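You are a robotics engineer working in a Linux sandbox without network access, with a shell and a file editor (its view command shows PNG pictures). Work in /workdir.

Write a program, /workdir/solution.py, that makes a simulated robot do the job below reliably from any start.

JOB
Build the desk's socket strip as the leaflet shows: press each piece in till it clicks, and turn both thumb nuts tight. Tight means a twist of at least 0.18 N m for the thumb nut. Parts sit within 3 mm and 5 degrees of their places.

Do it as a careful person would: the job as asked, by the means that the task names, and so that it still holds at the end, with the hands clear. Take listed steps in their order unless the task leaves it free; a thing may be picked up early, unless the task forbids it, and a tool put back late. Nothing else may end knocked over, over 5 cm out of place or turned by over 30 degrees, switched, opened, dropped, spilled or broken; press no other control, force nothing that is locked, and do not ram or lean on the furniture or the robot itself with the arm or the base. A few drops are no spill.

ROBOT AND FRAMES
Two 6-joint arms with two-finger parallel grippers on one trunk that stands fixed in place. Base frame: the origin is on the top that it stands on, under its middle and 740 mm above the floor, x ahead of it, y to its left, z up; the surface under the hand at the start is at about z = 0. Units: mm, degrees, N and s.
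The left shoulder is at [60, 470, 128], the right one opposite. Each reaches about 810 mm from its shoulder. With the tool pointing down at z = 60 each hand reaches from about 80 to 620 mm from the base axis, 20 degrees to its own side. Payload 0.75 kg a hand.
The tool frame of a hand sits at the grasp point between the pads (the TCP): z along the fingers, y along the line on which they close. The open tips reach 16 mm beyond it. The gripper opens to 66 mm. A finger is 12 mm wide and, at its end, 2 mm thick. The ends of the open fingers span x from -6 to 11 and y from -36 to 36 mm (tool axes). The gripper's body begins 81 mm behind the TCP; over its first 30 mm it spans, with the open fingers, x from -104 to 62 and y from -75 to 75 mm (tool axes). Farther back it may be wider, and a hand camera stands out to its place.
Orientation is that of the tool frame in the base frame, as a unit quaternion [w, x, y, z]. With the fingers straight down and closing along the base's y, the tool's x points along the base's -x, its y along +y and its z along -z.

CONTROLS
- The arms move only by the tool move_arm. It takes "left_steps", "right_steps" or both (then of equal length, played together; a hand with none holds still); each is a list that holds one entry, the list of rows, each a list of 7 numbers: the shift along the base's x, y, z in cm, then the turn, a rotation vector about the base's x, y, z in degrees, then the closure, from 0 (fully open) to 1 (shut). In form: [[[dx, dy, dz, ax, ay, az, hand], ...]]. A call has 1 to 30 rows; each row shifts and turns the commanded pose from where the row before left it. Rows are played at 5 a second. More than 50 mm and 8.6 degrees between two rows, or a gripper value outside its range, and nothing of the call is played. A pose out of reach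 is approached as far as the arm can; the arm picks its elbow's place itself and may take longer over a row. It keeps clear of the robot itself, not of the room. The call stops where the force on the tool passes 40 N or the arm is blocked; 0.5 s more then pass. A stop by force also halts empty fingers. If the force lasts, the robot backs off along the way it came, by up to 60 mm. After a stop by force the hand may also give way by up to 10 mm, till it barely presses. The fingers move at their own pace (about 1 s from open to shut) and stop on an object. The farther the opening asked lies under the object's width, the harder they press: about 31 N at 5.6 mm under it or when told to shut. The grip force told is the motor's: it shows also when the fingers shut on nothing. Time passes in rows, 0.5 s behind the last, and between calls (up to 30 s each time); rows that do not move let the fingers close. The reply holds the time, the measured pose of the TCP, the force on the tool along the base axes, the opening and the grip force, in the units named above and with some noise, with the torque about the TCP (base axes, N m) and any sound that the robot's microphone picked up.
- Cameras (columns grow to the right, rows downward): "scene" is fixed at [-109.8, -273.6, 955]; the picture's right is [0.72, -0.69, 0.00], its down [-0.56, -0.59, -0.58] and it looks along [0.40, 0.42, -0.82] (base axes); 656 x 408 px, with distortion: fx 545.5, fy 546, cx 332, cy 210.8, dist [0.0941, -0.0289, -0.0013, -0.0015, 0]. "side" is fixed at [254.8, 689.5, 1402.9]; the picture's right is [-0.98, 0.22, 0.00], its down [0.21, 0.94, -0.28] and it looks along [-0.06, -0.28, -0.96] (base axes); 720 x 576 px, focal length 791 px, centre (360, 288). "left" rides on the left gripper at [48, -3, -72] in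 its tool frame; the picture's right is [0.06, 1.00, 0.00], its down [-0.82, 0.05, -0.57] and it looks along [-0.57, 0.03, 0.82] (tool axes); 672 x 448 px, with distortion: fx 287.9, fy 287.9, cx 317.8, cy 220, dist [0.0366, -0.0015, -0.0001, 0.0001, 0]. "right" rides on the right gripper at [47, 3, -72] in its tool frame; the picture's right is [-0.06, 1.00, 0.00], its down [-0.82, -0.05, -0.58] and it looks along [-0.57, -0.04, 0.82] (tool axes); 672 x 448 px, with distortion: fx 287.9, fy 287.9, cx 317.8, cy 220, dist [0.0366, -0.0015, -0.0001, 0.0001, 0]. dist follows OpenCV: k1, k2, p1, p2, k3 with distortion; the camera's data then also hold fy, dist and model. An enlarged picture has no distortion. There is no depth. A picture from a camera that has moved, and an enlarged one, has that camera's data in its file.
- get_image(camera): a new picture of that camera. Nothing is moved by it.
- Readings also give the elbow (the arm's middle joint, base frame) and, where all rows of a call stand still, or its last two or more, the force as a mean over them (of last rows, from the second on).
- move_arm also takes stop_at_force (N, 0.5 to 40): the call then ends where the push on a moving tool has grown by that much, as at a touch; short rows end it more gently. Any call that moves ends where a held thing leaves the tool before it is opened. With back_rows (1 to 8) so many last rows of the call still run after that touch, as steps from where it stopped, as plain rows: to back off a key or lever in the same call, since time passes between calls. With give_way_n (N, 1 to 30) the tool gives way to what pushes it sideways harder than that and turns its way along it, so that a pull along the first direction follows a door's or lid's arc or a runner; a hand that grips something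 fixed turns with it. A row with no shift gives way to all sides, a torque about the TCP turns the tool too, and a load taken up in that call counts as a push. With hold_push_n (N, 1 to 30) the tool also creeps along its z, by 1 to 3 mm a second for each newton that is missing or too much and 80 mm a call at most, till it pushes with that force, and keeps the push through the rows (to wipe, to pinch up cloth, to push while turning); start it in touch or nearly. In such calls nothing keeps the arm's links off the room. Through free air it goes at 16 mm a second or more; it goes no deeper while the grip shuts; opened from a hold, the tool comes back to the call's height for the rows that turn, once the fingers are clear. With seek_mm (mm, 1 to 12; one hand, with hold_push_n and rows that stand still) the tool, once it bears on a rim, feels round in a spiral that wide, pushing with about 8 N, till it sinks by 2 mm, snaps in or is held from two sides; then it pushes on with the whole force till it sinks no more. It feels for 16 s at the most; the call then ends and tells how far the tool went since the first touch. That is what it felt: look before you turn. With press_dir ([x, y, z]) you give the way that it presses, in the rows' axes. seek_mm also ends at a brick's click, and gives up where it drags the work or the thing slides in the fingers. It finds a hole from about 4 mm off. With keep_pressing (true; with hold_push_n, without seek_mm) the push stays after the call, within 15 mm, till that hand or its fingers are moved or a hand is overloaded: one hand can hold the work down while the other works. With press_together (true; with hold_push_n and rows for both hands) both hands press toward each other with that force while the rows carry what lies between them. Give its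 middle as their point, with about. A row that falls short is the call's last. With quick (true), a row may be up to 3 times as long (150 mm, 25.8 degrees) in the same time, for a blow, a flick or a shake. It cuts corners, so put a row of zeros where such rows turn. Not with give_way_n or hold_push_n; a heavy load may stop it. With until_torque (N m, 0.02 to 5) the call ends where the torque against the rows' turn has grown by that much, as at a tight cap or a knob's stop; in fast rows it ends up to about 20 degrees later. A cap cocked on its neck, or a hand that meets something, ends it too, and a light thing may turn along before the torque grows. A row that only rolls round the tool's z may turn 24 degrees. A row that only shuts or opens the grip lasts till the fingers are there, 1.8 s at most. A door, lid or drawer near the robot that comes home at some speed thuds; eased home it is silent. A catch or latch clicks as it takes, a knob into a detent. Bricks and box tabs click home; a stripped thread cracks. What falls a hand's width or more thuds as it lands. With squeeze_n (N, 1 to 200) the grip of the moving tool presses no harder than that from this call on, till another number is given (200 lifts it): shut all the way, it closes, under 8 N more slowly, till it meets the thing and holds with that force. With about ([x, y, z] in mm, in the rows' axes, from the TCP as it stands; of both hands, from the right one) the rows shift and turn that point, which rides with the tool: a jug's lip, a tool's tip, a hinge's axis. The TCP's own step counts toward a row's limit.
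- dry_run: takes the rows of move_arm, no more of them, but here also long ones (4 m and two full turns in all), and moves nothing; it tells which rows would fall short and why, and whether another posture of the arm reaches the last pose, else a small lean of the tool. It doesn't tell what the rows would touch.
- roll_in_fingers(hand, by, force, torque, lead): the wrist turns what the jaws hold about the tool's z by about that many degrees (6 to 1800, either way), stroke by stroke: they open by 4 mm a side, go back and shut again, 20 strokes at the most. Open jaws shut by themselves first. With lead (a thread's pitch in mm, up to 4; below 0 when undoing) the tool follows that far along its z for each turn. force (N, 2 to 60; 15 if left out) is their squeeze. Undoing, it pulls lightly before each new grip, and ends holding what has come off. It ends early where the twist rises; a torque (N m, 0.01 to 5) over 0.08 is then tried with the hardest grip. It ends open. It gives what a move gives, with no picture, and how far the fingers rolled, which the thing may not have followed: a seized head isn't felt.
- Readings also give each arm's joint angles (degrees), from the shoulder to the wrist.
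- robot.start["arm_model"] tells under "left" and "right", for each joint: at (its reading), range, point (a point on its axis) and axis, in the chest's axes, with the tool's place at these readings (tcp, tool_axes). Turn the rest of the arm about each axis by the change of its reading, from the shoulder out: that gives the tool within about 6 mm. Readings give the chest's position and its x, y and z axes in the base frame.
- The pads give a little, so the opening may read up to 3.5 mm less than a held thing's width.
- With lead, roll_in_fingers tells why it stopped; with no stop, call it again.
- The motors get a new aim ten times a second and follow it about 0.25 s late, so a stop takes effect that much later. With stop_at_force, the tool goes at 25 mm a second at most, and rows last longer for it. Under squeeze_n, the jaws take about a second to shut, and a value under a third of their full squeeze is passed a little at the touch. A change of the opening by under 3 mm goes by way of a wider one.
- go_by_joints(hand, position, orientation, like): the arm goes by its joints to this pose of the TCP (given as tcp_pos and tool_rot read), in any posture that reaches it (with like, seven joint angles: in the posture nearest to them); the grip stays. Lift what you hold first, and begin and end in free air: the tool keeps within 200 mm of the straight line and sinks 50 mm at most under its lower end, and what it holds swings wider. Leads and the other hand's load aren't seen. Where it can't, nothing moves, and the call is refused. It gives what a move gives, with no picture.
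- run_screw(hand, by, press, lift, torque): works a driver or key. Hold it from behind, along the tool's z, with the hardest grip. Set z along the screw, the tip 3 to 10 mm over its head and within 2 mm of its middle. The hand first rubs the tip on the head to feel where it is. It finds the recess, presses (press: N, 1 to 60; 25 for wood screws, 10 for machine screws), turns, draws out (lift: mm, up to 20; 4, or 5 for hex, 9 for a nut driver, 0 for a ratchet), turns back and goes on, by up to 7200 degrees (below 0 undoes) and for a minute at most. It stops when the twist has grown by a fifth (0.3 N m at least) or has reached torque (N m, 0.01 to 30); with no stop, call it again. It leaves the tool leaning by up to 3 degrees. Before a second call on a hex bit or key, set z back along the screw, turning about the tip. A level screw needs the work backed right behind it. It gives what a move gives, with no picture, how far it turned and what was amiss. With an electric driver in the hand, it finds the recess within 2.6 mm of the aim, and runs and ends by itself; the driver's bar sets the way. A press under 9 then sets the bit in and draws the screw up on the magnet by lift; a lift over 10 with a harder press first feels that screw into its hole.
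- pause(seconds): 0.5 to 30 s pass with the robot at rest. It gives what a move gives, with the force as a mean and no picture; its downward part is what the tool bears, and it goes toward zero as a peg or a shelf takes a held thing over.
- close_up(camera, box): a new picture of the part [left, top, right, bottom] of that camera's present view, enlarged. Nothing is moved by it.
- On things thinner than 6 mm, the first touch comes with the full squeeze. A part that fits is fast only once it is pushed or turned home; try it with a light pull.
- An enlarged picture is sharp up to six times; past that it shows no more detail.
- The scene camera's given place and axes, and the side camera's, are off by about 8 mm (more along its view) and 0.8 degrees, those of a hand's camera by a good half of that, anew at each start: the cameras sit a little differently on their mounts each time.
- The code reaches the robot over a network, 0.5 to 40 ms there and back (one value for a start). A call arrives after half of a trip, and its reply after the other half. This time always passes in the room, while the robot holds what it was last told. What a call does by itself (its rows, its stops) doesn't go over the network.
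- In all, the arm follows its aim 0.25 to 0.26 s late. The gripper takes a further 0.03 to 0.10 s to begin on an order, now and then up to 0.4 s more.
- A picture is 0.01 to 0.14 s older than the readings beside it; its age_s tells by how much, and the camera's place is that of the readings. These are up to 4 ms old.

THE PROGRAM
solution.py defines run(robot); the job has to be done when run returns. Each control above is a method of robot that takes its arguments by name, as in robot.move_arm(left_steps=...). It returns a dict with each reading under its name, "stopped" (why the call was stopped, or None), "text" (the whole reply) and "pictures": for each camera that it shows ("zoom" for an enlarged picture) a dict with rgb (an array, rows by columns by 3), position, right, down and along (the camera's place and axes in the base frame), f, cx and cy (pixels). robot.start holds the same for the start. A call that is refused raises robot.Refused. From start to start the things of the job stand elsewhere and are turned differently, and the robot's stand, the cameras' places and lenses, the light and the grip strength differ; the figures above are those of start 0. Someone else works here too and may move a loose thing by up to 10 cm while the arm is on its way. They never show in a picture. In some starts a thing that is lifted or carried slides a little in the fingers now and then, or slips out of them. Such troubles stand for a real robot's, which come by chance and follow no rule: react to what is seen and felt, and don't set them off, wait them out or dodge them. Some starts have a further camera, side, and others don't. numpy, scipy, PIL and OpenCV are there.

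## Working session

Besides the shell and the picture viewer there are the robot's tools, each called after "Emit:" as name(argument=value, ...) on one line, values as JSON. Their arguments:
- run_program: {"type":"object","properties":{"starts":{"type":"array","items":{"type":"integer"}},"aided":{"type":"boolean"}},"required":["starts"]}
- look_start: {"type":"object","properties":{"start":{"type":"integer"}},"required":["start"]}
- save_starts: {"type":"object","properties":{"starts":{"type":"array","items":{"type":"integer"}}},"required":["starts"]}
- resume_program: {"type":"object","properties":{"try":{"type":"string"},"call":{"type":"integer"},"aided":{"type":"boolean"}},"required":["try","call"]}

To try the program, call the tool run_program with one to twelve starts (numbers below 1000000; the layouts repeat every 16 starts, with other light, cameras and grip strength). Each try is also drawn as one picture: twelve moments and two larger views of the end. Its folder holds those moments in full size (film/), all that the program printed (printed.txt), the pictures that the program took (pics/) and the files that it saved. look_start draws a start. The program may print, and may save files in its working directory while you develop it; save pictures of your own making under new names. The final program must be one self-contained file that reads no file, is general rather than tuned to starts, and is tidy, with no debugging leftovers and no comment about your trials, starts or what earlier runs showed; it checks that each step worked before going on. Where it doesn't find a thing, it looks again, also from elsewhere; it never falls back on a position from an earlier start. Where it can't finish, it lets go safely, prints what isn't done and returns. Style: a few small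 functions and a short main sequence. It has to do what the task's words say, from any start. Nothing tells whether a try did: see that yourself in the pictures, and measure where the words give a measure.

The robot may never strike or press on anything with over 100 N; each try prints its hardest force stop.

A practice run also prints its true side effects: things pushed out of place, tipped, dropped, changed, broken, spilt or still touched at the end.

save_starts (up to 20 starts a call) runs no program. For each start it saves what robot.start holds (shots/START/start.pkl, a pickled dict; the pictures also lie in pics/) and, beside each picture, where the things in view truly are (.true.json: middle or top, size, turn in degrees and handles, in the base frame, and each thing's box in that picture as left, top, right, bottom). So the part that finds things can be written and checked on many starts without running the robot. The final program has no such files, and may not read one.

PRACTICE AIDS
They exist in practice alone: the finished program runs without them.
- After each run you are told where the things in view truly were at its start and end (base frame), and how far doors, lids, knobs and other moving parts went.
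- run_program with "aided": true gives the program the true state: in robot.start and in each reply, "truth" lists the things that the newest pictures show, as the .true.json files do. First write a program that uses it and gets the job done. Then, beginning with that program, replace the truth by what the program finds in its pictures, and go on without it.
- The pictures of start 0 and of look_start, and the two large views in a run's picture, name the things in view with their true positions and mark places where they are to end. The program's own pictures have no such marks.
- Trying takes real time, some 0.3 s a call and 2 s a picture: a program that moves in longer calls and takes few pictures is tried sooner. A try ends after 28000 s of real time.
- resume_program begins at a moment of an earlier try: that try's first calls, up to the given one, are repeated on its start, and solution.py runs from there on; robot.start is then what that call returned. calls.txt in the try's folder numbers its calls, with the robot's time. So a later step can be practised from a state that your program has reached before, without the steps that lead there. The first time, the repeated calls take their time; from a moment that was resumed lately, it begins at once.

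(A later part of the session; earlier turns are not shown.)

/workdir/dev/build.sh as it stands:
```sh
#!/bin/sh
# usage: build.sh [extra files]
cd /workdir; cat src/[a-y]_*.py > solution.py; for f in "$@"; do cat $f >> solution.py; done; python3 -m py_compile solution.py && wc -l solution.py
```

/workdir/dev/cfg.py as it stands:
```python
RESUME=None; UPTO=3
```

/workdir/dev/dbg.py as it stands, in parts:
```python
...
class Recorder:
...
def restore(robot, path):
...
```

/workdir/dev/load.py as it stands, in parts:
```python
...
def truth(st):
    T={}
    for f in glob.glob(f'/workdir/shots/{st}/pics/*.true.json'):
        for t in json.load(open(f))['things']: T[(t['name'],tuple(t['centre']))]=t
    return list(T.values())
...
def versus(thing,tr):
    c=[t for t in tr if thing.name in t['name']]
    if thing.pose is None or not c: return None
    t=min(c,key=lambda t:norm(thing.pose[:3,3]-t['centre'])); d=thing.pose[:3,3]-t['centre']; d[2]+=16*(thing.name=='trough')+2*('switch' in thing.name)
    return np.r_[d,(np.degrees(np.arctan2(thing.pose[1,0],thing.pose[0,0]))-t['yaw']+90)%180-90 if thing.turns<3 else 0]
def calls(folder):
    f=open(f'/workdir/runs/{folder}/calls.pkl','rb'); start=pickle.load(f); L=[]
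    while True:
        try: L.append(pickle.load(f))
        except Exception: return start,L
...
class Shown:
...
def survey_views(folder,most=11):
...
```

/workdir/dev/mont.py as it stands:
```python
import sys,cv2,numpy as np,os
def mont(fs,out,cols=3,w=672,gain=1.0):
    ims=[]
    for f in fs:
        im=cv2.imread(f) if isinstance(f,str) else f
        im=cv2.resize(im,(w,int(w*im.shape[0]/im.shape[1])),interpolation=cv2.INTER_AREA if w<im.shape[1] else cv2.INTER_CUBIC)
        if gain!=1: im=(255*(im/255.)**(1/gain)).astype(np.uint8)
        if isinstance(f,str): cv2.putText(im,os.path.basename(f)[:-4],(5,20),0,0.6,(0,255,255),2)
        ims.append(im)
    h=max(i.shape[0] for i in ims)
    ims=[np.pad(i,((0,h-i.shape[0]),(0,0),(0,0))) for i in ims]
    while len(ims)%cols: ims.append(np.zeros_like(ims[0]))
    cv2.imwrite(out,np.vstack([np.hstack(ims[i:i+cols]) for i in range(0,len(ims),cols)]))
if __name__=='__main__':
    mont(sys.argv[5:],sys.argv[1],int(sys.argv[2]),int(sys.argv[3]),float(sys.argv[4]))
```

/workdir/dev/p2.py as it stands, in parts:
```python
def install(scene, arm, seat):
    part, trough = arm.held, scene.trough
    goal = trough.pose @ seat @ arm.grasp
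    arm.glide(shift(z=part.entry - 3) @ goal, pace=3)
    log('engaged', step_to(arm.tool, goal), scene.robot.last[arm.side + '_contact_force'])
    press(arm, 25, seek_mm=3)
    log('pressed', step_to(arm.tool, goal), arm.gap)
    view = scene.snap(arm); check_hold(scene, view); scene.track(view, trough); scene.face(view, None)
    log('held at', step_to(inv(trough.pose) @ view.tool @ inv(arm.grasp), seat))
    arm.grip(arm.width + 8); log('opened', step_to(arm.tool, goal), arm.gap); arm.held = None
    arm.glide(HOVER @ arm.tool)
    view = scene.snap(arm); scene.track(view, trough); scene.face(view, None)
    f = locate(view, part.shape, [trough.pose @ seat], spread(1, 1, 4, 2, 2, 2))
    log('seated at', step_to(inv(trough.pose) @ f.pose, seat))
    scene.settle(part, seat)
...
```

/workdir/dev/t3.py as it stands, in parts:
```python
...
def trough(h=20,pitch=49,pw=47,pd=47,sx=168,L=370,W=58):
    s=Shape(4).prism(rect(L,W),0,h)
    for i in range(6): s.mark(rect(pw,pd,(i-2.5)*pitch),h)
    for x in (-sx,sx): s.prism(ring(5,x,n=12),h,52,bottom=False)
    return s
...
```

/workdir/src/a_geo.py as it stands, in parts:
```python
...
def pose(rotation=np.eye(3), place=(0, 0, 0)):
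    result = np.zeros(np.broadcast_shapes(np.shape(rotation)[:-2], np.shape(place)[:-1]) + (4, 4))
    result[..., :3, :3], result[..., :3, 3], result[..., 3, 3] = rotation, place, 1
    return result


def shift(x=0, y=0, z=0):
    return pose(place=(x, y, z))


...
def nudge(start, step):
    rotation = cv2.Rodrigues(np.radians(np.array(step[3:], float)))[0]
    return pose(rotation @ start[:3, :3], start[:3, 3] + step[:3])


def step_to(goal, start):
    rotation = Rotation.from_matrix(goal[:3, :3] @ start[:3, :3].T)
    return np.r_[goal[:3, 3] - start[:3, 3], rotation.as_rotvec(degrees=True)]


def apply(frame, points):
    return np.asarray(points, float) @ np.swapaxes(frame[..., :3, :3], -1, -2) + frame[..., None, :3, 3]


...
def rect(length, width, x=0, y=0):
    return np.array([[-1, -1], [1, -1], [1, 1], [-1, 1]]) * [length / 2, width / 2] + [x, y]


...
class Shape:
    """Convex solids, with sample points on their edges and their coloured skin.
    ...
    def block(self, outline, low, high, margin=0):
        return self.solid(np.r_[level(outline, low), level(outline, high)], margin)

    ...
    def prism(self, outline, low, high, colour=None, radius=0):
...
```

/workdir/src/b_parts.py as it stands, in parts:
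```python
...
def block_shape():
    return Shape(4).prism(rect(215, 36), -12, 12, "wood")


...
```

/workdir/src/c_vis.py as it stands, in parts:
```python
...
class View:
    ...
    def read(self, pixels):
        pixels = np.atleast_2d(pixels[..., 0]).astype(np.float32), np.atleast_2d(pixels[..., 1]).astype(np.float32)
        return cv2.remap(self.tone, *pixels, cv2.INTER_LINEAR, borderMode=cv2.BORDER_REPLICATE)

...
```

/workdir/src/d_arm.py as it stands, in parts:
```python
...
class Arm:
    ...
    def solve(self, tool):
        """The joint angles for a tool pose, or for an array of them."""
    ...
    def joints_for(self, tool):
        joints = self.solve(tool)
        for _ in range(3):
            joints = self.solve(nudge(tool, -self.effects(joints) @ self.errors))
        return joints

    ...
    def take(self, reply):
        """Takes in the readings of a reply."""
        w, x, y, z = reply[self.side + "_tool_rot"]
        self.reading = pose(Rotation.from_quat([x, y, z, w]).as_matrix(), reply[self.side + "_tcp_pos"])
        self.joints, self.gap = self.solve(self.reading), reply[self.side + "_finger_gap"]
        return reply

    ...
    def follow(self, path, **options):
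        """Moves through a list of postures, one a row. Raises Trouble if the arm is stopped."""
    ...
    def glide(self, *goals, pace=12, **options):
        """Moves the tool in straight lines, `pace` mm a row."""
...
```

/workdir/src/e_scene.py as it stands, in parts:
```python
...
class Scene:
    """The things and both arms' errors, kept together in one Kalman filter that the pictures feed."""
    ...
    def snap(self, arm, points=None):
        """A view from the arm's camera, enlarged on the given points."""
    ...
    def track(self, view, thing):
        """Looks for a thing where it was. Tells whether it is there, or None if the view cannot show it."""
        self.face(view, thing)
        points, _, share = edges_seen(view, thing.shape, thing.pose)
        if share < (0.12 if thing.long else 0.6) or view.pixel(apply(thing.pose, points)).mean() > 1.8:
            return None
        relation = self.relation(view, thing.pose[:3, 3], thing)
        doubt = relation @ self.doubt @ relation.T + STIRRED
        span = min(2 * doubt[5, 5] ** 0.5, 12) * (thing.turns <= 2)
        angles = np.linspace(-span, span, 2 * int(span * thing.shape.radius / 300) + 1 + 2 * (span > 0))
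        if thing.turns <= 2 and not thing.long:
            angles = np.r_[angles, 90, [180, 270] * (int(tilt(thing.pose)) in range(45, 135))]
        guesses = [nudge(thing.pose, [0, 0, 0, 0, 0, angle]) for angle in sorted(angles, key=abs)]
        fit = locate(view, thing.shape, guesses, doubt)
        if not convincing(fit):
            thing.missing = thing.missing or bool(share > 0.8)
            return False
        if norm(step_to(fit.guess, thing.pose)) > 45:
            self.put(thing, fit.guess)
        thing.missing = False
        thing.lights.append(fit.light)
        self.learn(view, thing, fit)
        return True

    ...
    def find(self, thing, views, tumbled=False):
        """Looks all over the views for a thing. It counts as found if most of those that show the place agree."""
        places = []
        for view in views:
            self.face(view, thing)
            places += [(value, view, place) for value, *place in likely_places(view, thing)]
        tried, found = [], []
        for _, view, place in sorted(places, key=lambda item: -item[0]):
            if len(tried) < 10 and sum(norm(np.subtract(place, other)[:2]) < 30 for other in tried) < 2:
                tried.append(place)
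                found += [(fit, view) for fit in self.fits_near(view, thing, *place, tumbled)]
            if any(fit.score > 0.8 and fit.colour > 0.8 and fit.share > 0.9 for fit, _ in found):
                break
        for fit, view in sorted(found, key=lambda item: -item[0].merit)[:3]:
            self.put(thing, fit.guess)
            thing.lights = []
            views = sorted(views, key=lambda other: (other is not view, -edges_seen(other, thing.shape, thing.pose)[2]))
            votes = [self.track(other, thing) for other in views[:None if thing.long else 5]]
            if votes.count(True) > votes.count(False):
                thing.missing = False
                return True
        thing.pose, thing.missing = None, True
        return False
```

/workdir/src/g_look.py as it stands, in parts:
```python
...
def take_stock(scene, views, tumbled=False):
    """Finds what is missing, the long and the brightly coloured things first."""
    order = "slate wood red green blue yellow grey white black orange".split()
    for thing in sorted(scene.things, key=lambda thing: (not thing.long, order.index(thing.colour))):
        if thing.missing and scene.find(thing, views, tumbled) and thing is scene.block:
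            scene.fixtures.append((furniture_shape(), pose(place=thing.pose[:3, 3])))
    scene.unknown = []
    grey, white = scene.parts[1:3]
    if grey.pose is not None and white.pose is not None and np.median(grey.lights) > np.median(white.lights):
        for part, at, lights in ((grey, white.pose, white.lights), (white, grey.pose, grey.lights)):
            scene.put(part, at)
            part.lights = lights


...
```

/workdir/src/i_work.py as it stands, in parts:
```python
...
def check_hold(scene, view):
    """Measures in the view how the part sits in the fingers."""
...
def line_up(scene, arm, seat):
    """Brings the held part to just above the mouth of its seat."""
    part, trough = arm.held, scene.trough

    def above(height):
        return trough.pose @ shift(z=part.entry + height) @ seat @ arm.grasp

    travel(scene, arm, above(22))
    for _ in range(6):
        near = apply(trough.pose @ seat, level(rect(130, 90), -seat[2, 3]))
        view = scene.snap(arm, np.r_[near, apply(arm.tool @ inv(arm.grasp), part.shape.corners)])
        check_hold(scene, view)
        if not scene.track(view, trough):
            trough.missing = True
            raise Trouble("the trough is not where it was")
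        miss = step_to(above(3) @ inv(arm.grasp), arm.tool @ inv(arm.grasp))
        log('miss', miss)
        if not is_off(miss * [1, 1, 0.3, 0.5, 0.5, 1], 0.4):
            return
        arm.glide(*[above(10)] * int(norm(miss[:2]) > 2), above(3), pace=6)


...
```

View /workdir/v/a.png

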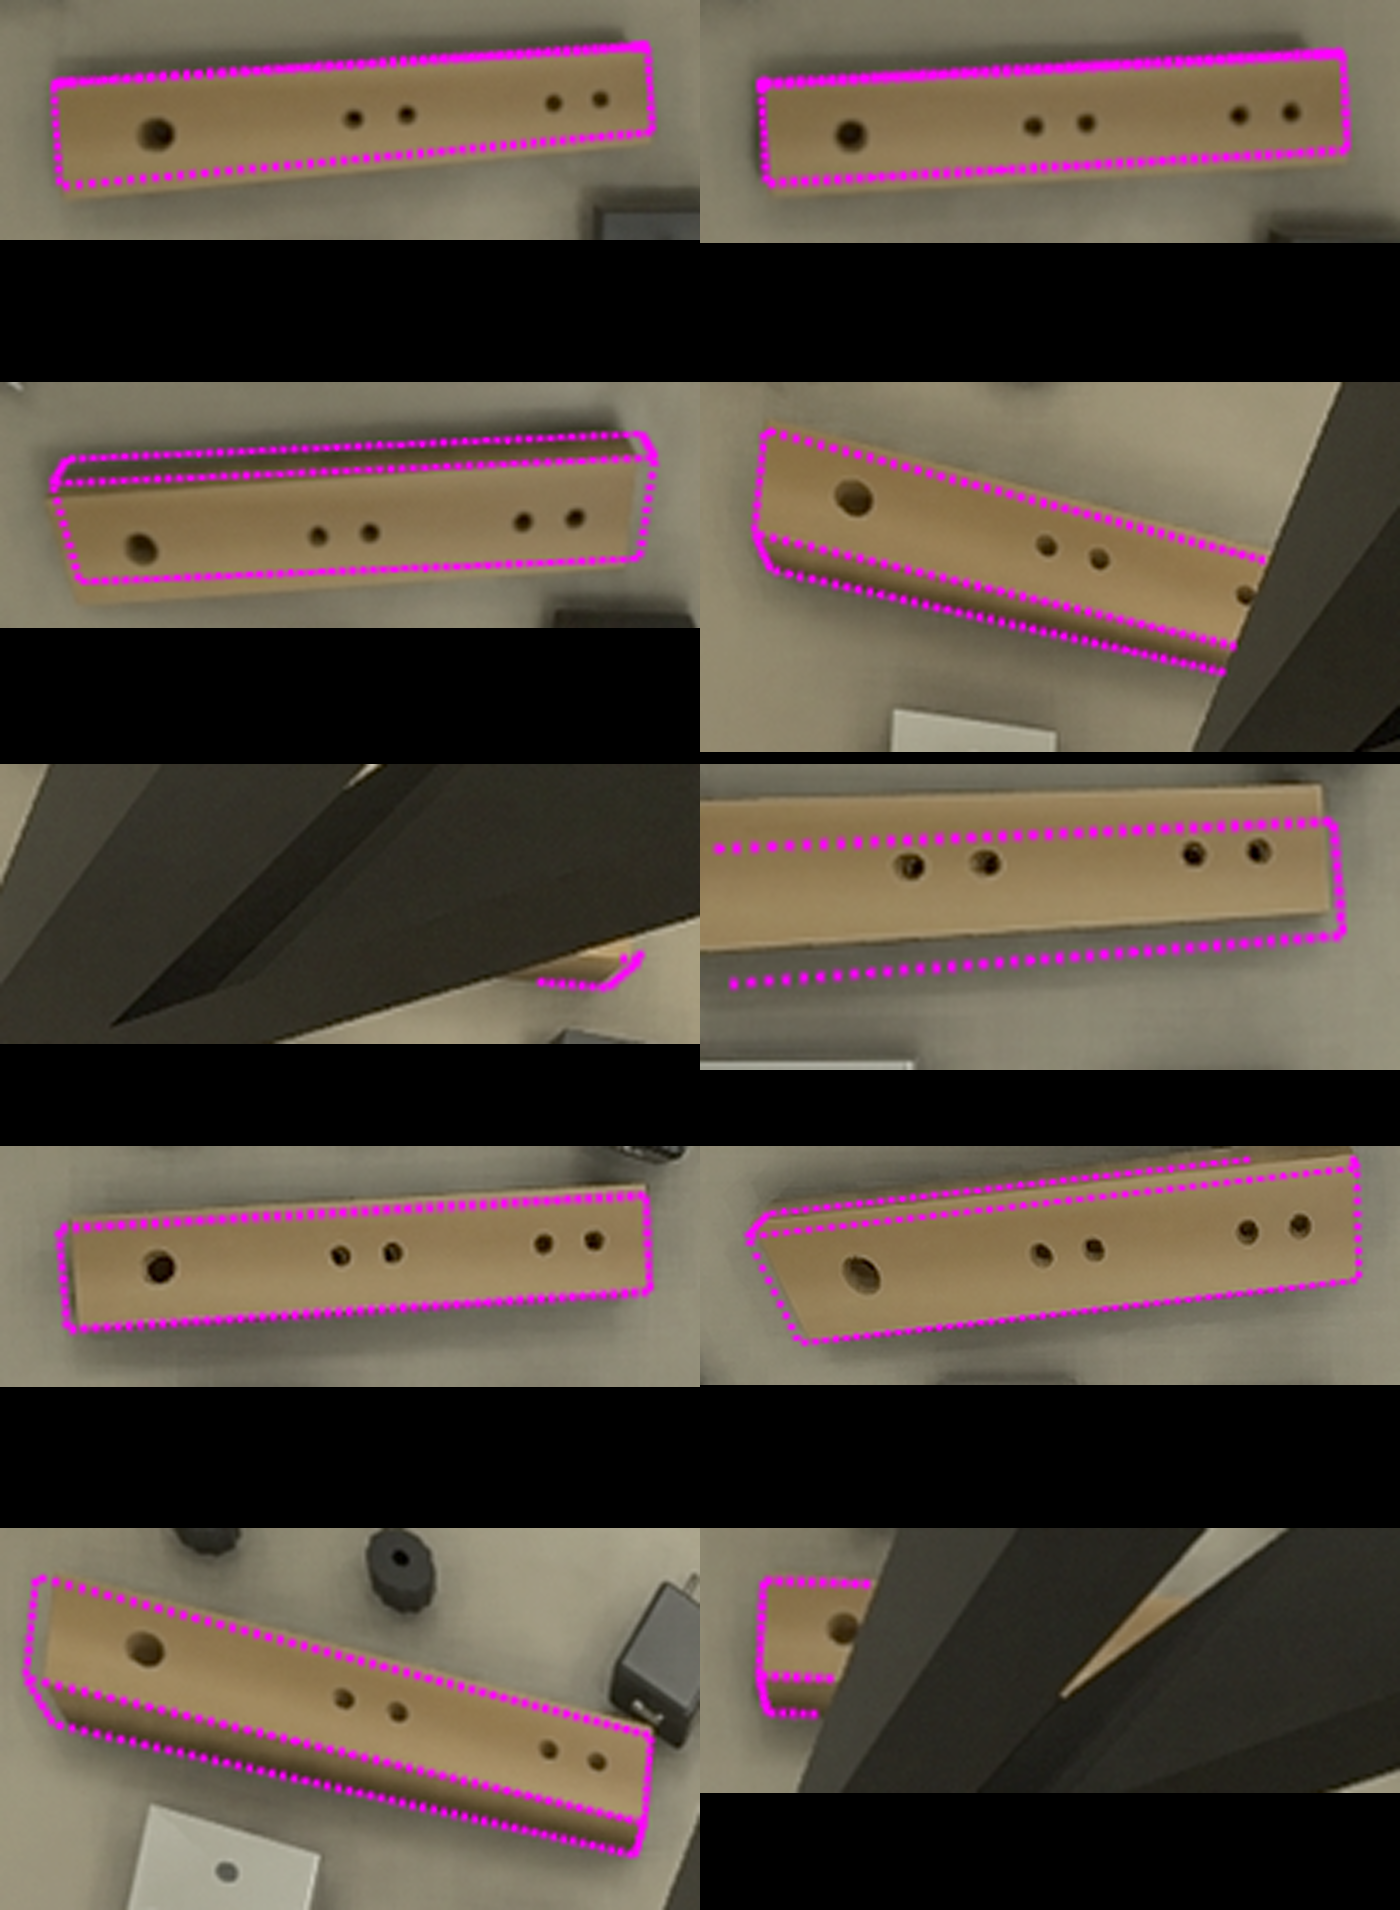

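```bash
cd /workdir; python3 - <<'E'
p='src/b_parts.py'; s=open(p).read()
s=s.replace('Shape(4).prism(rect(215, 36), -12, 12, "wood")','Shape(4).prism(rect(210, 40), -12, 12, "wood")')
open(p,'w').write(s)
p='src/g_look.py'; s=open(p).read()
s=s.replace('''    order = "slate wood red green blue yellow grey white black orange".split()
    for thing in sorted(scene.things, key=lambda thing: (not thing.long, order.index(thing.colour))):
''','''    order = "slate wood red green blue yellow grey white black orange".split()
    for thing in sorted(scene.things, key=lambda thing: (not thing.long, order.index(thing.colour))):
''')
open(p,'w').write(s)
p='src/e_scene.py'; s=open(p).read()
s=s.replace("if votes.count(True) > votes.count(False):","if votes.count(True) > votes.count(False) or votes[0] and min(fit.score, fit.colour) > 0.8:")
open(p,'w').write(s)
E
cat > dev/t14.py <<'E'
from load import *
for folder in sys.argv[1:]:
    if 'start' not in folder: folder='009_start'+folder
    sc,V=survey_views(folder); tr=truth(int(folder.split('start')[1])%16); t0=time.process_time()
    take_stock(sc,V)
    print(folder,f'{time.process_time()-t0:.0f}s',sc.block.pose is not None and sc.block.pose[:2,3].round(),' '.join(f"{t.name.split()[0][:3]}{t.name.split()[-1][:1]}:"+('MISSING' if versus(t,tr) is None else f'{norm(versus(t,tr)[:3]):.0f}'+(f'/{versus(t,tr)[3]:.0f}' if abs((versus(t,tr)[3]+45)%90-45)>3 else '')) for t in sc.things[1:]),flush=True)
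E
cd dev;  (python3 t14.py 010_start0 0 2 3 5 6 > /tmp/a.txt 2>&1 &  python3 t14.py 010_start4 7 8 10 12 13 > /tmp/b.txt 2>&1; wait); cat /tmp/a.txt /tmp/b.txt
```

```text
010_start0 28s [362. -46.] trot:5 blam:6 grem:5 whim:6 redm:4 grem:9 blum:1 facf:5 thun:13 thun:8 yeli:10/86 yeli:11 orac:10 whic:18 blac:11
009_start0 28s [362. -38.] trot:5 blam:8 grem:5 whim:4 redm:7 grem:10 blum:7 facf:6 thun:2 thun:6 yeli:4/-7 yeli:6/3 orac:4 whic:8 blac:10
009_start2 28s [367.  19.] trot:2 blam:6 grem:2 whim:3 redm:4 grem:7 blum:7 facf:3 thun:6 thun:8 yeli:1 yeli:2/-4 orac:2 whic:4 blac:9
009_start3 30s [314. -83.] trot:3 blam:3 grem:5 whim:3 redm:2 grem:6 blum:3 facf:1 thun:7 thun:7 yeli:10/-8 yeli:7 orac:2 whic:11 blac:12
009_start5 25s [ 362. -138.] trot:2 blam:9 grem:6 whim:10 redm:9 grem:7 blum:14 facf:6 thun:10 thun:10 yeli:5 yeli:10 orac:12 whic:8 blac:25
009_start6 29s [ 361. -134.] trot:2 blam:1 grem:2 whim:1 redm:3 grem:3 blum:3 facf:4 thun:11 thun:11 yeli:12 yeli:11 orac:5 whic:6 blac:11
010_start4 26s [322. -83.] trot:3 blam:3 grem:4 whim:2 redm:5 grem:2 blum:3 facf:3 thun:9 thun:5 yeli:6 yeli:4 orac:10 whic:9 blac:7
009_start7 27s [363. -31.] trot:1 blam:8 grem:5 whim:1 redm:9 grem:3 blum:5 facf:3 thun:4 thun:7 yeli:5/-3 yeli:5/87 orac:1 whic:6 blac:4
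009_start8 32s [ 370. -131.] trot:4 blam:4 grem:3 whim:3 redm:5 grem:7 blum:7 facf:3 thun:2 thun:10 yeli:7 yeli:4 orac:14 whic:6 blac:6
009_start10 37s [ 370. -134.] trot:4 blam:5 grem:9 whim:6 redm:7 grem:8 blum:3 facf:5 thun:8 thun:14 yeli:7/12 yeli:13/87 orac:8 whic:10 blac:19
009_start12 25s [ 368. -132.] trot:1 blam:4 grem:3 whim:2 redm:4 grem:6 blum:5 facf:2 thun:3 thun:9 yeli:4/-3 yeli:9 orac:2 whic:6 blac:8
009_start13 25s [ 365. -137.] trot:6 blam:9 grem:10 whim:6 redm:10 grem:9 blum:11 facf:6 thun:7 thun:5 yeli:5 yeli:11/-3 orac:5 whic:14 blac:13
```

```bash
cd /workdir; python3 - <<'E'
p='src/e_scene.py'; s=open(p).read()
s=s.replace("if share < (0.12 if thing.long else 0.6) or view","if (len(points) < 25 if thing.long else share < 0.6) or view")
open(p,'w').write(s)
p='src/i_work.py'; s=open(p).read()
a=s.index("        near = apply(trough.pose @ seat"); b=s.index("        check_hold(scene, view)\n        if not")
s=s[:a]+"        view = scene.snap(arm)\n"+s[b:]
open(p,'w').write(s)
E
echo "RESUME='/workdir/runs/010_start4/cp38.pkl'; UPTO=3" > dev/cfg.py; dev/build.sh dev/dbg.py dev/cfg.py dev/p2.py; tail -3 runs/010_start4/calls.txt | cut -c1-200
```

```text
1304 solution.py
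38 106.9 s move_arm
39 110.6 s move_arm
40 110.6 s close_up
```

Emit:
resume_program(try="010_start4", call=38)

```text
start 4: the program ran to its end; ended at 190 s after 71 calls; force stops 2, the hardest at 43 N; side effects: none; picture: runs/011_start4/film.png
truly, at the start (base frame, mm): socket trough middle [230.0, 170.0, 26.0], turned -90.0 degrees; face frame middle [355.0, 170.0, 8.0], turned -90.0 degrees; black switch module middle [276.0, 452.0, 19.0], turned -57.0 degrees; grey fuse module middle [440.0, 427.0, 17.0], turned 73.0 degrees; white socket module middle [418.0, 507.0, 17.0], turned 155.0 degrees; red socket module middle [434.0, 179.0, 17.0], turned 45.0 degrees; green charging module middle [153.0, 345.0, 17.0], turned -112.0 degrees; blue network module middle [355.0, 428.0, 17.0], turned -121.0 degrees; thumb nut middle [294.0, 60.0, 8.0], turned 11.0 degrees; yellow network insert middle [233.0, -46.0, 15.0], turned -35.0 degrees; thumb nut middle [362.0, -146.0, 8.0], turned 41.0 degrees; yellow network insert middle [147.0, 155.0, 15.0], turned -121.0 degrees; white charger middle [437.0, 3.0, 12.0], turned -34.0 degrees; black charger middle [93.0, -50.0, 12.0], turned -12.0 degrees; orange fuse carrier middle [476.0, -164.0, 15.0], turned 43.0 degrees; blue label bottle middle [370.0, -378.0, 67.0], turned -90.0 degrees
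truly, at the end (base frame, mm): socket trough middle [230.0, 170.0, 26.0], turned -90.0 degrees; face frame middle [355.0, 170.0, 8.0], turned -90.0 degrees; black switch module middle [230.0, 292.0, 27.0], turned -90.0 degrees; grey fuse module middle [230.0, 243.0, 25.0], turned 0.0 degrees; white socket module middle [230.0, 194.0, 25.0], turned 90.0 degrees; red socket module middle [434.0, 179.0, 17.0], turned 45.0 degrees; green charging module middle [153.0, 345.0, 17.0], turned -112.0 degrees; blue network module middle [355.0, 428.0, 17.0], turned -121.0 degrees; thumb nut middle [294.0, 60.0, 8.0], turned 11.0 degrees; yellow network insert middle [233.0, -46.0, 15.0], turned -35.0 degrees; thumb nut middle [362.0, -146.0, 8.0], turned 41.0 degrees; yellow network insert middle [147.0, 155.0, 15.0], turned -121.0 degrees; white charger middle [437.0, 3.0, 12.0], turned -34.0 degrees; black charger middle [93.0, -50.0, 12.0], turned -12.0 degrees; orange fuse carrier middle [476.0, -164.0, 15.0], turned 43.0 degrees; red label bottle middle [280.0, -378.0, 67.0], turned -90.0 degrees
```

```bash
cd /workdir; cat runs/011_start4/log.txt | cut -c1-420 | grep -v "^right_\|^chest\|joint angles\|elbow\|tool_rot"; rm -f v/a.png; python3 dev/mont.py v/a.png 3 560 1 $(ls runs/011_start4/f0*.jpg | sed -n '1,2p;5,10p;13p')
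```

```text
   f040_1.jpg r36 s0.81 c0.87 sh0.96 [-0.69  0.7  -0.22  0.51  0.05 -0.08]
   f040_2.jpg r188 s0.81 c0.98 sh0.65 [ 1.24  0.62  2.17 -0.25 -0.19  0.15]
miss [ -1.98   1.98 -20.89  -0.37   0.4    0.09]
   f042_3.jpg r36 s0.81 c0.87 sh0.96 [-0.06 -0.06  0.02 -0.08  0.13  0.05]
   f042_4.jpg r188 s0.84 c0.97 sh0.69 [-0.44  0.71  0.04  0.39 -0.11  0.02]
miss [ 0.66 -0.28  2.09  0.35 -0.42  0.21]
   f044_5.jpg r36 s0.75 c0.86 sh0.96 [-0.21 -0.59 -0.07 -5.89 -0.31 -0.  ]
   f044_6.jpg r188 s0.85 c0.97 sh0.66 [-0.17  1.04  0.4   0.03 -0.11  3.  ]
miss [ 0.56 -1.24  1.76 -0.48 -0.06  0.04]
   f046_7.jpg r36 s0.82 c0.86 sh0.96 [ 0.15 -0.14 -0.02 -0.05  0.07 -0.17]
   f046_8.jpg r188 s0.85 c0.97 sh0.69 [ 0.22 -0.75 -0.1   0.06 -0.    3.01]
miss [ 1.09 -0.22  0.29  0.36 -0.33 -0.26]
   f048_9.jpg r36 s0.81 c0.86 sh0.96 [-0.01  0.82  0.18  5.87  0.16  0.15]
   f048_10.jpg r188 s0.83 c0.97 sh0.69 [ 0.12  0.22  0.21 -0.01 -0.    0.03]
miss [-1.34  0.15 -1.    0.12  0.24  0.21]
   f050_11.jpg r36 s0.81 c0.88 sh0.96 [-0.04 -0.03 -0.12 -0.02  0.1  -0.04]
   f050_12.jpg r188 s0.85 c0.98 sh0.68 [ 0.02  0.44  0.24 -0.03 -0.01 -0.  ]
miss [ 0.64  1.97 -0.37  0.25 -0.19 -0.16]
engaged [-1.29 -1.34 13.82 -0.29  0.1   0.04] [0.2, 0.3, 2.8]
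t: 124.0
left_tcp_pos: [231.8, 286.5, 41.8]
left_contact_force: [0.4, 0.5, 6.1]
left_mean force: [0.51, 3.91, 10.26]
left_wrist_torque: [-0.21, 0.12, -0.02]
left_finger_gap: 43.6
left_finger_force: 33.5
left joints allow a turn about the tool's z of: [130.0, -210.0]
the left tool went since the first touch: [1.1, 1.0, -13.4]
heard: snap
stops so far: 1, the hardest at 42 N
stopped in row 10 (left hand): the force on the tool passed its limit at 42 N (the readings are from after the stop); the commanded pose is now the measured one
pressed [-0.17 -0.21 -0.64 -0.4  -0.33  0.32] 43.6
   f054_13.jpg r36 s0.64 c0.81 sh0.77 [-0.29  0.66  1.12  4.8   0.95 -0.62]
   f054_14.jpg r188 s0.88 c0.93 sh0.64 [-0.36  0.07 -0.5   0.29 -0.05  0.01]
held at [ 0.38  0.06  0.7  -0.54 -1.84 -0.32]
opened [-0.21  0.06 -0.23 -0.65 -0.34  0.35] 53.0
   f057_15.jpg r188 s0.74 c1.00 sh0.95 [ 0.73 -0.59  2.1  -0.36 -0.22  0.04]
   f057_16.jpg r36 s0.70 c0.89 sh0.82 [-0.04 -0.34  0.98  0.47  0.69  0.17]
seated at [ 0.34 -0.04  0.98 -0.68  0.48  0.17]
== checkpoint 57 t=127.1 cpu=4 black switch module
   f059_17.jpg r36 s0.62 c0.99 sh1.00 [-0.91  1.36 -1.74  0.24  0.13  0.  ]
   f061_18.jpg r36 s0.65 c0.99 sh1.00 [-0.71  0.22 -1.11  0.04 -0.13  0.08]
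== checkpoint 64 t=137.5 cpu=5 grey fuse module
   f066_19.jpg r36 s0.83 c0.95 sh0.95 [-0.89  0.32  0.57  0.1   0.01 -0.25]
   f066_20.jpg r188 s0.75 c0.93 sh0.60 [ 0.83 -0.15  1.77 -0.45 -0.28  1.47]
miss [  0.97  -0.69 -17.61  -0.21  -0.24   0.2 ]
   f068_21.jpg r36 s0.89 c0.80 sh0.95 [ 0.08  0.47  0.15  5.91  0.15 -0.12]
   f068_22.jpg r188 s0.80 c0.93 sh0.60 [-0.07  0.2   0.22  0.21 -0.19  0.11]
miss [-1.75 -0.61 -0.96  0.13 -0.15  0.32]
   f070_23.jpg r36 s0.88 c0.84 sh0.78 [-0.04 -0.4  -0.24 -5.63 -0.22  0.12]
   f070_24.jpg r188 s0.82 c0.94 sh0.59 [-0.01  0.19  0.13  0.08 -0.1  -0.02]
miss [-0.32 -1.6   1.54 -0.18  0.01 -0.33]
   f072_25.jpg r36 s0.90 c0.87 sh0.95 [ 0.12  0.39  0.5   5.71 -0.15 -0.02]
   f072_26.jpg r188 s0.80 c0.92 sh0.60 [ 0.08 -0.24  0.41 -0.01 -0.15 -0.03]
miss [ 1.78  0.27 -1.04  0.36 -0.08 -0.  ]
   f074_27.jpg r36 s0.88 c0.85 sh0.95 [-0.03 -0.75 -0.37 -6.03  0.25  0.01]
   f074_28.jpg r188 s0.81 c0.95 sh0.59 [ 0.03  0.09 -0.   -0.   -0.08  0.03]
miss [-1.3  -0.34  0.34 -0.27 -0.16  0.35]
   f076_29.jpg r36 s0.88 c0.90 sh0.99 [ 0.13 -0.81 -0.05 -5.95 -0.14  0.  ]
   f076_30.jpg r188 s0.81 c0.91 sh0.60 [ 0.34  0.    0.11  0.01 -0.08  0.01]
miss [-0.85  1.1  -0.33  0.43 -0.11 -0.15]
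engaged [-0.89  0.95 13.49 -0.13  0.03  0.1 ] [0.4, -1.1, 4.0]
t: 154.7
left_tcp_pos: [231.6, 237.5, 40.6]
left_contact_force: [-0.6, 0.8, 7.1]
left_mean force: [-0.91, 1.72, 10.14]
left_wrist_torque: [-0.11, 0.21, -0.04]
left_finger_gap: 43.8
left_finger_force: 32.6
left joints allow a turn about the tool's z of: [140.0, -210.0]
the left tool went since the first touch: [1.0, -1.1, -13.1]
heard: snap
stops so far: 2, the hardest at 43 N
stopped in row 10 (left hand): the force on the tool passed its limit at 43 N (the readings are from after the stop); the commanded pose is now the measured one
pressed [ 0.4  -0.12 -0.33 -0.31  0.24  0.11] 43.8
   f080_31.jpg r36 s0.88 c0.71 sh0.71 [-0.28  1.11  0.64  6.03  0.09  0.31]
   f080_32.jpg r188 s0.83 c0.94 sh0.59 [-0.25  0.53 -0.1   0.26 -0.11 -0.02]
held at [ 0.32  0.33  0.33 -0.16 -0.53  0.45]
opened [ 0.73 -0.2  -0.13 -0.39  0.06  0.13] 52.8
   f083_33.jpg r188 s0.73 c0.91 sh0.76 [ 0.49 -0.81  1.28 -0.28 -0.2   0.03]
   f083_34.jpg r36 s0.94 c0.67 sh0.77 [ 0.15  0.02  1.27 -0.19  0.22  0.26]
seated at [-0.02  0.16  1.27 -0.23 -0.19  0.26]
== checkpoint 83 t=157.9 cpu=8 grey fuse module
   f085_35.jpg r36 s0.85 c0.81 sh1.00 [-0.95  2.89 -0.61  0.02 -0.14 -0.53]
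   f087_36.jpg r36 s0.74 c0.78 sh1.00 [-0.12  0.23 -0.83  0.04 -0.22 -0.  ]
== checkpoint 90 t=168.3 cpu=9 white socket module
   f092_37.jpg r36 s0.78 c0.94 sh1.00 [-0.72 -0.06  1.46  0.27 -0.15  0.09]
   f092_38.jpg r188 s0.84 c0.99 sh0.35 [ 0.73 -0.12  2.35 -0.04  0.    0.01]
miss [ -1.62  -0.69 -18.61  -0.17   0.69   0.23]
   f094_39.jpg r36 s0.82 c0.76 sh1.00 [ 0.12  1.31  0.21  5.88 -0.08 -0.07]
   f094_40.jpg r188 s0.81 c0.93 sh0.39 [0.02 0.47 0.17 0.07 0.05 0.  ]
miss [ 0.64  1.11 -0.29  0.37  0.09 -0.06]
   f096_41.jpg r36 s0.77 c0.83 sh0.80 [-0.18 -1.17 -0.22 -5.74 -0.03 -0.09]
   f096_42.jpg r188 s0.79 c0.96 sh0.38 [ 0.18  0.26  0.02  0.03 -0.02 -0.03]
miss [-0.44 -1.65  0.12 -0.33 -0.19  0.06]
   f098_43.jpg r36 s0.81 c0.77 sh1.00 [ 0.29  0.63 -0.08  5.83  0.1   0.13]
   f098_44.jpg r188 s0.81 c0.96 sh0.40 [-0.02 -0.25  0.03 -0.01 -0.02  0.03]
miss [ 0.39 -0.18  0.    0.07 -0.11  0.07]
   f100_45.jpg r36 s0.81 c0.77 sh0.97 [-0.21 -0.72 -0.19 -6.04 -0.14 -0.17]
   f100_46.jpg r188 s0.81 c0.95 sh0.39 [-0.08 -0.15  0.05  0.01  0.   -0.02]
miss [-0.49  0.37  0.24 -0.07  0.26  0.06]
   f102_47.jpg r36 s0.81 c0.75 sh1.00 [ 0.13 -0.56  0.11 -5.92 -0.22  0.18]
   f102_48.jpg r188 s0.82 c0.95 sh0.39 [-0.09  0.07  0.09 -0.01 -0.01 -0.02]
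miss [ 1.32  0.29 -0.21  0.03 -0.31 -0.38]
engaged [ 0.01 -1.16 12.87 -0.34  0.12 -0.05] [-0.3, -0.2, 1.3]
t: 187.3
left_tcp_pos: [231.2, 188.2, 39.8]
left_contact_force: [-0.7, 2.0, 8.4]
left_mean force: [-1.81, 3.42, 10.91]
left_wrist_torque: [0.02, 0.08, -0.01]
left_finger_gap: 44.4
left_finger_force: 33.1
left joints allow a turn about the tool's z of: [140.0, -200.0]
the left tool went since the first touch: [-0.1, -0.1, -6.2]
heard: snap
stops so far: 2, the hardest at 43 N
stopped in row 10 (left hand): it sank and bears again, or is held from two sides; the commanded pose is now the measured one
pressed [ 0.13 -0.33 -0.4  -0.83 -0.18  0.04] 44.4
   f106_49.jpg r36 s0.85 c0.70 sh0.75 [-0.22  0.65  0.1   0.37  0.26  0.08]
   f106_50.jpg r188 s0.83 c0.96 sh0.42 [-0.03  0.56 -0.15  0.06  0.02  0.  ]
held at [ 0.43  0.04  0.05 -0.05 -0.5   0.12]
opened [ 0.22 -0.69  0.01 -0.95 -0.3   0.04] 53.4
   f109_51.jpg r188 s0.74 c0.75 sh0.52 [ 0.32 -0.86  1.28 -0.17 -0.01  0.02]
   f109_52.jpg r36 s0.94 c0.61 sh0.79 [ 0.02 -0.28  0.64 -0.42  0.1   0.12]
seated at [ 0.28  0.01  0.64 -0.1  -0.42  0.12]
== checkpoint 109 t=190.4 cpu=13 white socket module
```

View /workdir/v/a.png

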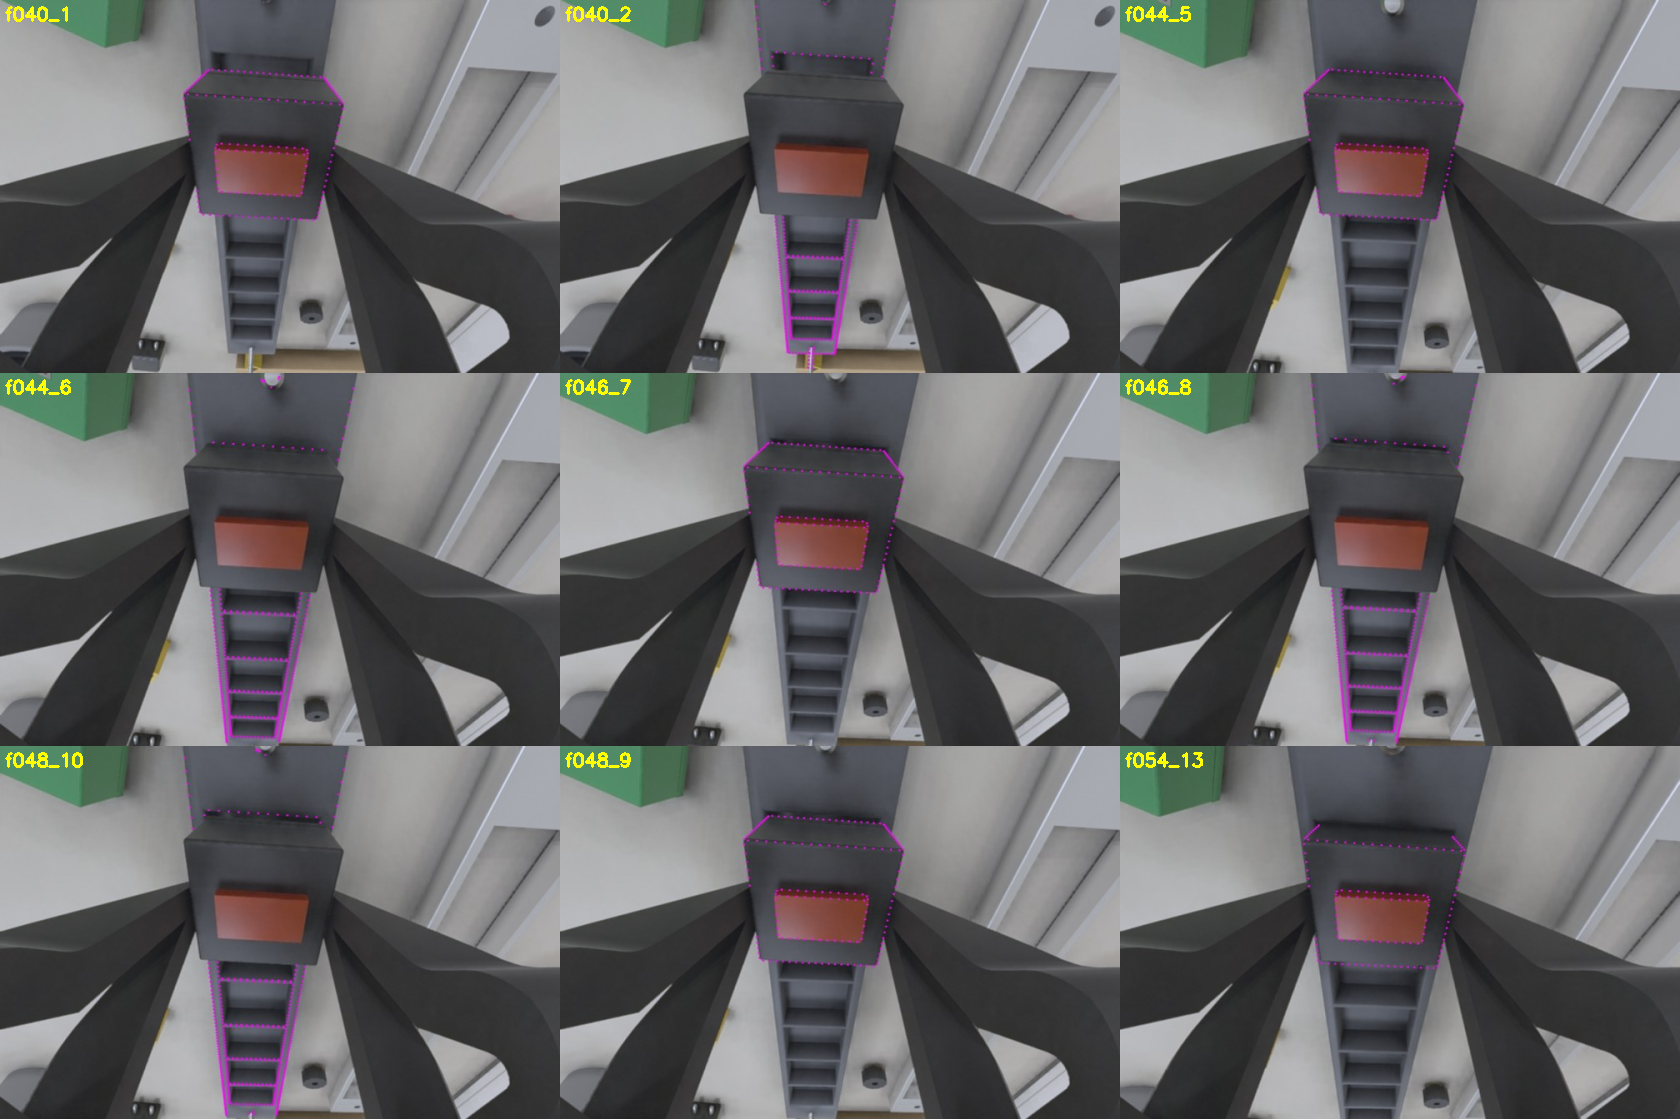

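```bash
cd /workdir/dev; cat > t19.py <<'E'
from load import *
rb=Shown(); rb.start,_=calls('010_start4'); sc=Scene(rb); arm=sc.arms[0]
_,L=calls('011_start4'); C=None; n=38
for name,kw,r in L:
    n+=1
    if name!='move_arm': continue
    q0=arm.joints; arm.take(r)
    if C is not None:
        c0=arm.solve(C)
        for row in kw['left_steps'][0]: C=nudge(C,np.r_[np.array(row[:3])*10,row[3:6]])
        c=arm.solve(C)
        if not r['stopped'] and abs(c-c0).max()>0: print(n,len(kw['left_steps'][0]),'cmd',(c-c0).clip(-9,9),'got',(arm.joints-q0).clip(-9,9),'lag',c-arm.joints)
    if r['stopped']: C=arm.reading.copy(); print('reset',arm.joints,[k for k in r if k not in rb.start])
E
python3 t19.py
```

```text
reset [-48.39   2.85 126.95   2.55  48.6   41.25] ['left_mean force', 'right_mean force', "left joints allow a turn about the tool's z of", 'the left tool went since the first touch', 'heard', 'stops so far', 'stopped in row 10 (left hand)']
56 5 cmd [ 0.07 -7.05 -4.99 -0.07  9.    0.43] got [ 0.12 -6.16 -4.89 -0.06  9.    0.55] lag [-0.02 -0.83 -0.15 -0.   -0.23 -0.08]
58 16 cmd [ 9.    9.   -9.   -0.45  4.38 -9.  ] got [ 9.    9.   -9.    0.05  4.42 -9.  ] lag [ 0.53  0.45 -0.25 -0.5  -0.27  0.04]
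60 6 cmd [ 0.29  3.94  4.01  0.07 -7.71  0.38] got [ 0.27  3.61  3.81  0.05 -7.77 -0.18] lag [ 0.55  0.78 -0.05 -0.48 -0.21  0.6 ]
62 3 cmd [ 0.05  0.8   0.45 -0.15 -0.97  0.46] got [ 0.02  0.75  0.4   0.03 -0.92 -0.04] lag [ 0.58  0.83 -0.   -0.67 -0.25  1.11]
64 5 cmd [ 0.01 -6.45 -3.93 -0.01  8.18  0.01] got [-0.04 -4.17 -3.51  0.07  8.13  0.36] lag [ 0.54 -1.56 -0.44 -0.61 -0.18  0.59]
65 20 cmd [-9.   -9.    9.    0.14 -5.85  9.  ] got [-9.   -9.    9.   -0.36 -5.62  9.  ] lag [ 0.07  0.72  0.28 -0.11 -0.4   0.1 ]
67 4 cmd [ 0.18  2.03  1.62  0.57 -4.02 -0.43] got [ 0.22  1.96  1.44  0.27 -3.6  -0.05] lag [ 0.04  0.79  0.46  0.19 -0.82 -0.27]
69 2 cmd [-0.66  0.03  0.19  0.25 -0.21 -0.96] got [-0.24 -0.03  0.53  0.19 -0.57 -0.86] lag [-0.38  0.86  0.12  0.24 -0.45 -0.37]
71 2 cmd [-0.16 -1.71 -0.77 -0.69  0.6   0.55] got [-0.3  -0.33 -0.17 -0.43  0.43  0.29] lag [-0.24 -0.53 -0.49 -0.02 -0.28 -0.11]
73 2 cmd [ 0.4   2.04 -0.3   0.9   0.09 -0.4 ] got [ 0.08  0.6  -0.42  0.78  0.17 -0.05] lag [ 0.08  0.91 -0.37  0.1  -0.36 -0.47]
75 2 cmd [-0.51 -1.93  0.9  -0.52 -0.71 -0.53] got [ 0.06 -0.35  0.24 -0.42 -0.53 -0.19] lag [-0.49 -0.67  0.28  0.01 -0.53 -0.81]
77 2 cmd [-0.27 -0.01  0.1   0.89  0.59 -0.37] got [-0.41 -0.11  0.23  0.71  0.   -0.83] lag [-0.34 -0.57  0.15  0.19  0.06 -0.35]
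78 3 cmd [ 0.45  2.43  0.35 -0.85 -1.47  0.77] got [ 0.19  0.48  0.68 -0.41 -1.12  0.47] lag [-0.08  1.39 -0.18 -0.25 -0.3  -0.05]
reset [-54.91   9.71 119.39   2.57  49.62  34.75] ['left_mean force', 'right_mean force', "left joints allow a turn about the tool's z of", 'the left tool went since the first touch', 'heard', 'stops so far', 'stopped in row 10 (left hand)']
82 5 cmd [ 0.01 -6.82 -4.67 -0.05  9.    0.11] got [-0.12 -5.85 -4.26 -0.1   9.    0.18] lag [ 0.24 -0.94 -0.39 -0.25  0.13  0.24]
84 15 cmd [ 9.    9.   -9.   -0.76  2.27 -6.1 ] got [ 9.    9.   -9.   -0.64  2.69 -6.28] lag [ 0.45  0.66 -0.23 -0.37 -0.29  0.42]
86 6 cmd [ 0.65  4.2   4.04  0.66 -8.05  1.62] got [ 0.6   3.93  4.04  0.64 -8.35  1.06] lag [ 0.5   0.93 -0.24 -0.34  0.01  0.98]
88 3 cmd [ 0.07  0.83  0.17 -1.   -0.76  0.23] got [ 0.12  0.72  0.21 -0.7  -0.89  0.51] lag [ 0.45  1.04 -0.29 -0.64  0.14  0.71]
90 5 cmd [ 0.01 -6.57 -4.01  0.61  8.52 -0.39] got [-0.02 -4.77 -3.42  0.64  8.46 -0.49] lag [ 0.34 -1.04 -0.91 -0.21  0.17  0.4 ]
91 20 cmd [-9.   -3.51  8.28  0.54 -2.62  0.69] got [-9.   -5.35  7.16  0.64 -2.09  0.63] lag [ 0.15  0.79  0.2  -0.32 -0.35  0.46]
93 5 cmd [ 0.44  2.03  1.49 -1.37 -3.35  0.54] got [ 0.06  2.07  1.45 -1.06 -3.43  0.26] lag [ 0.54  0.75  0.24 -0.62 -0.28  0.74]
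95 2 cmd [ 0.11  0.16 -0.71  0.72  0.75  0.07] got [ 0.47 -0.    0.1   0.12  0.4   0.4 ] lag [ 0.18  0.92 -0.56 -0.02  0.07  0.4 ]
97 2 cmd [-0.5  -1.9   0.64 -0.39 -0.78 -0.53] got [-0.3  -0.04  0.03 -0.06 -0.23 -0.11] lag [-0.02 -0.95  0.05 -0.35 -0.48 -0.01]
99 2 cmd [-0.05  1.9  -0.67  0.51  0.19 -0.21] got [-0.16  0.19 -0.22  0.44  0.01 -0.56] lag [ 0.09  0.76 -0.4  -0.28 -0.3   0.33]
101 2 cmd [ 0.44 -1.91  0.62 -0.87  0.34  0.55] got [ 0.13 -0.09  0.06 -0.77  0.22  0.24] lag [ 0.39 -1.06  0.16 -0.38 -0.17  0.64]
103 2 cmd [ 0.03  0.45  0.04  0.91 -0.58  0.21] got [-0.04  0.   -0.03  0.77 -0.16  0.01] lag [ 0.46 -0.62  0.23 -0.24 -0.59  0.84]
104 4 cmd [ 0.07  2.09  0.52 -1.   -1.17  0.25] got [ 0.14  0.71  0.53 -0.78 -1.42  0.55] lag [ 0.4   0.76  0.22 -0.47 -0.35  0.55]
reset [-59.41  16.41 110.91   1.48  51.32  31.3 ] ['left_mean force', 'right_mean force', "left joints allow a turn about the tool's z of", 'the left tool went since the first touch', 'heard', 'stops so far', 'stopped in row 10 (left hand)']
108 5 cmd [ 0.   -6.55 -4.44  0.62  9.   -0.38] got [ 0.04 -5.25 -4.3   0.48  9.   -0.22] lag [-0.02 -1.24 -0.23  0.1   0.07 -0.12]
```

```bash
cd /workdir; cat > dev/p3.py <<'E'
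def run(robot):
    robot = Recorder(robot); scene = restore(robot, '/workdir/runs/011_start4/cp57.pkl'); arm = scene.arms[0]; rng = np.random.default_rng(0)
    for base in (shift(z=20) @ arm.tool, shift(30, -230, 40) @ arm.tool):
        arm.glide(base)
        for mode, n, rest in (('plain', 1, 0), ('plain', 5, 3), ('back', 3, 0), ('back', 6, 0), ('back', 6, 4), ('far', 8, 1)):
            M = []
            for k in range(7):
                goal = nudge(base, rng.normal(size=6) * [1, 1, 1, .2, .2, .2]); q = arm.joints_for(goal)
                if mode == 'plain': path = list(np.linspace(arm.joints, q, n + 1)[1:])
                else:
                    d = q - arm.joints_for(shift(z=8 if mode == 'back' else 14) @ goal); d = np.where(d > -0.1, 1, -1) * np.maximum(abs(d), [0.6, 0.6, 0.8, 1, 1, 1]) * (1 if mode == 'back' else 1.3)
                    path = [(arm.joints + q - d) / 2, q - d] + [q - d * s for s in np.linspace(1, 0, n + 1)[1:]]
                arm.follow(path + [q] * rest); M.append(np.r_[step_to(goal, arm.tool), q - arm.joints])
            M = np.array(M[1:]); print(mode, n, rest, np.sqrt((M ** 2).mean(0)))
        q = arm.joints; arm.take(robot.pause(seconds=3)); print('creep', arm.joints - q); q = arm.joints; arm.take(robot.pause(seconds=3)); print('creep', arm.joints - q)
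E
dev/build.sh dev/dbg.py dev/p3.py
```

```text
1287 solution.py
```

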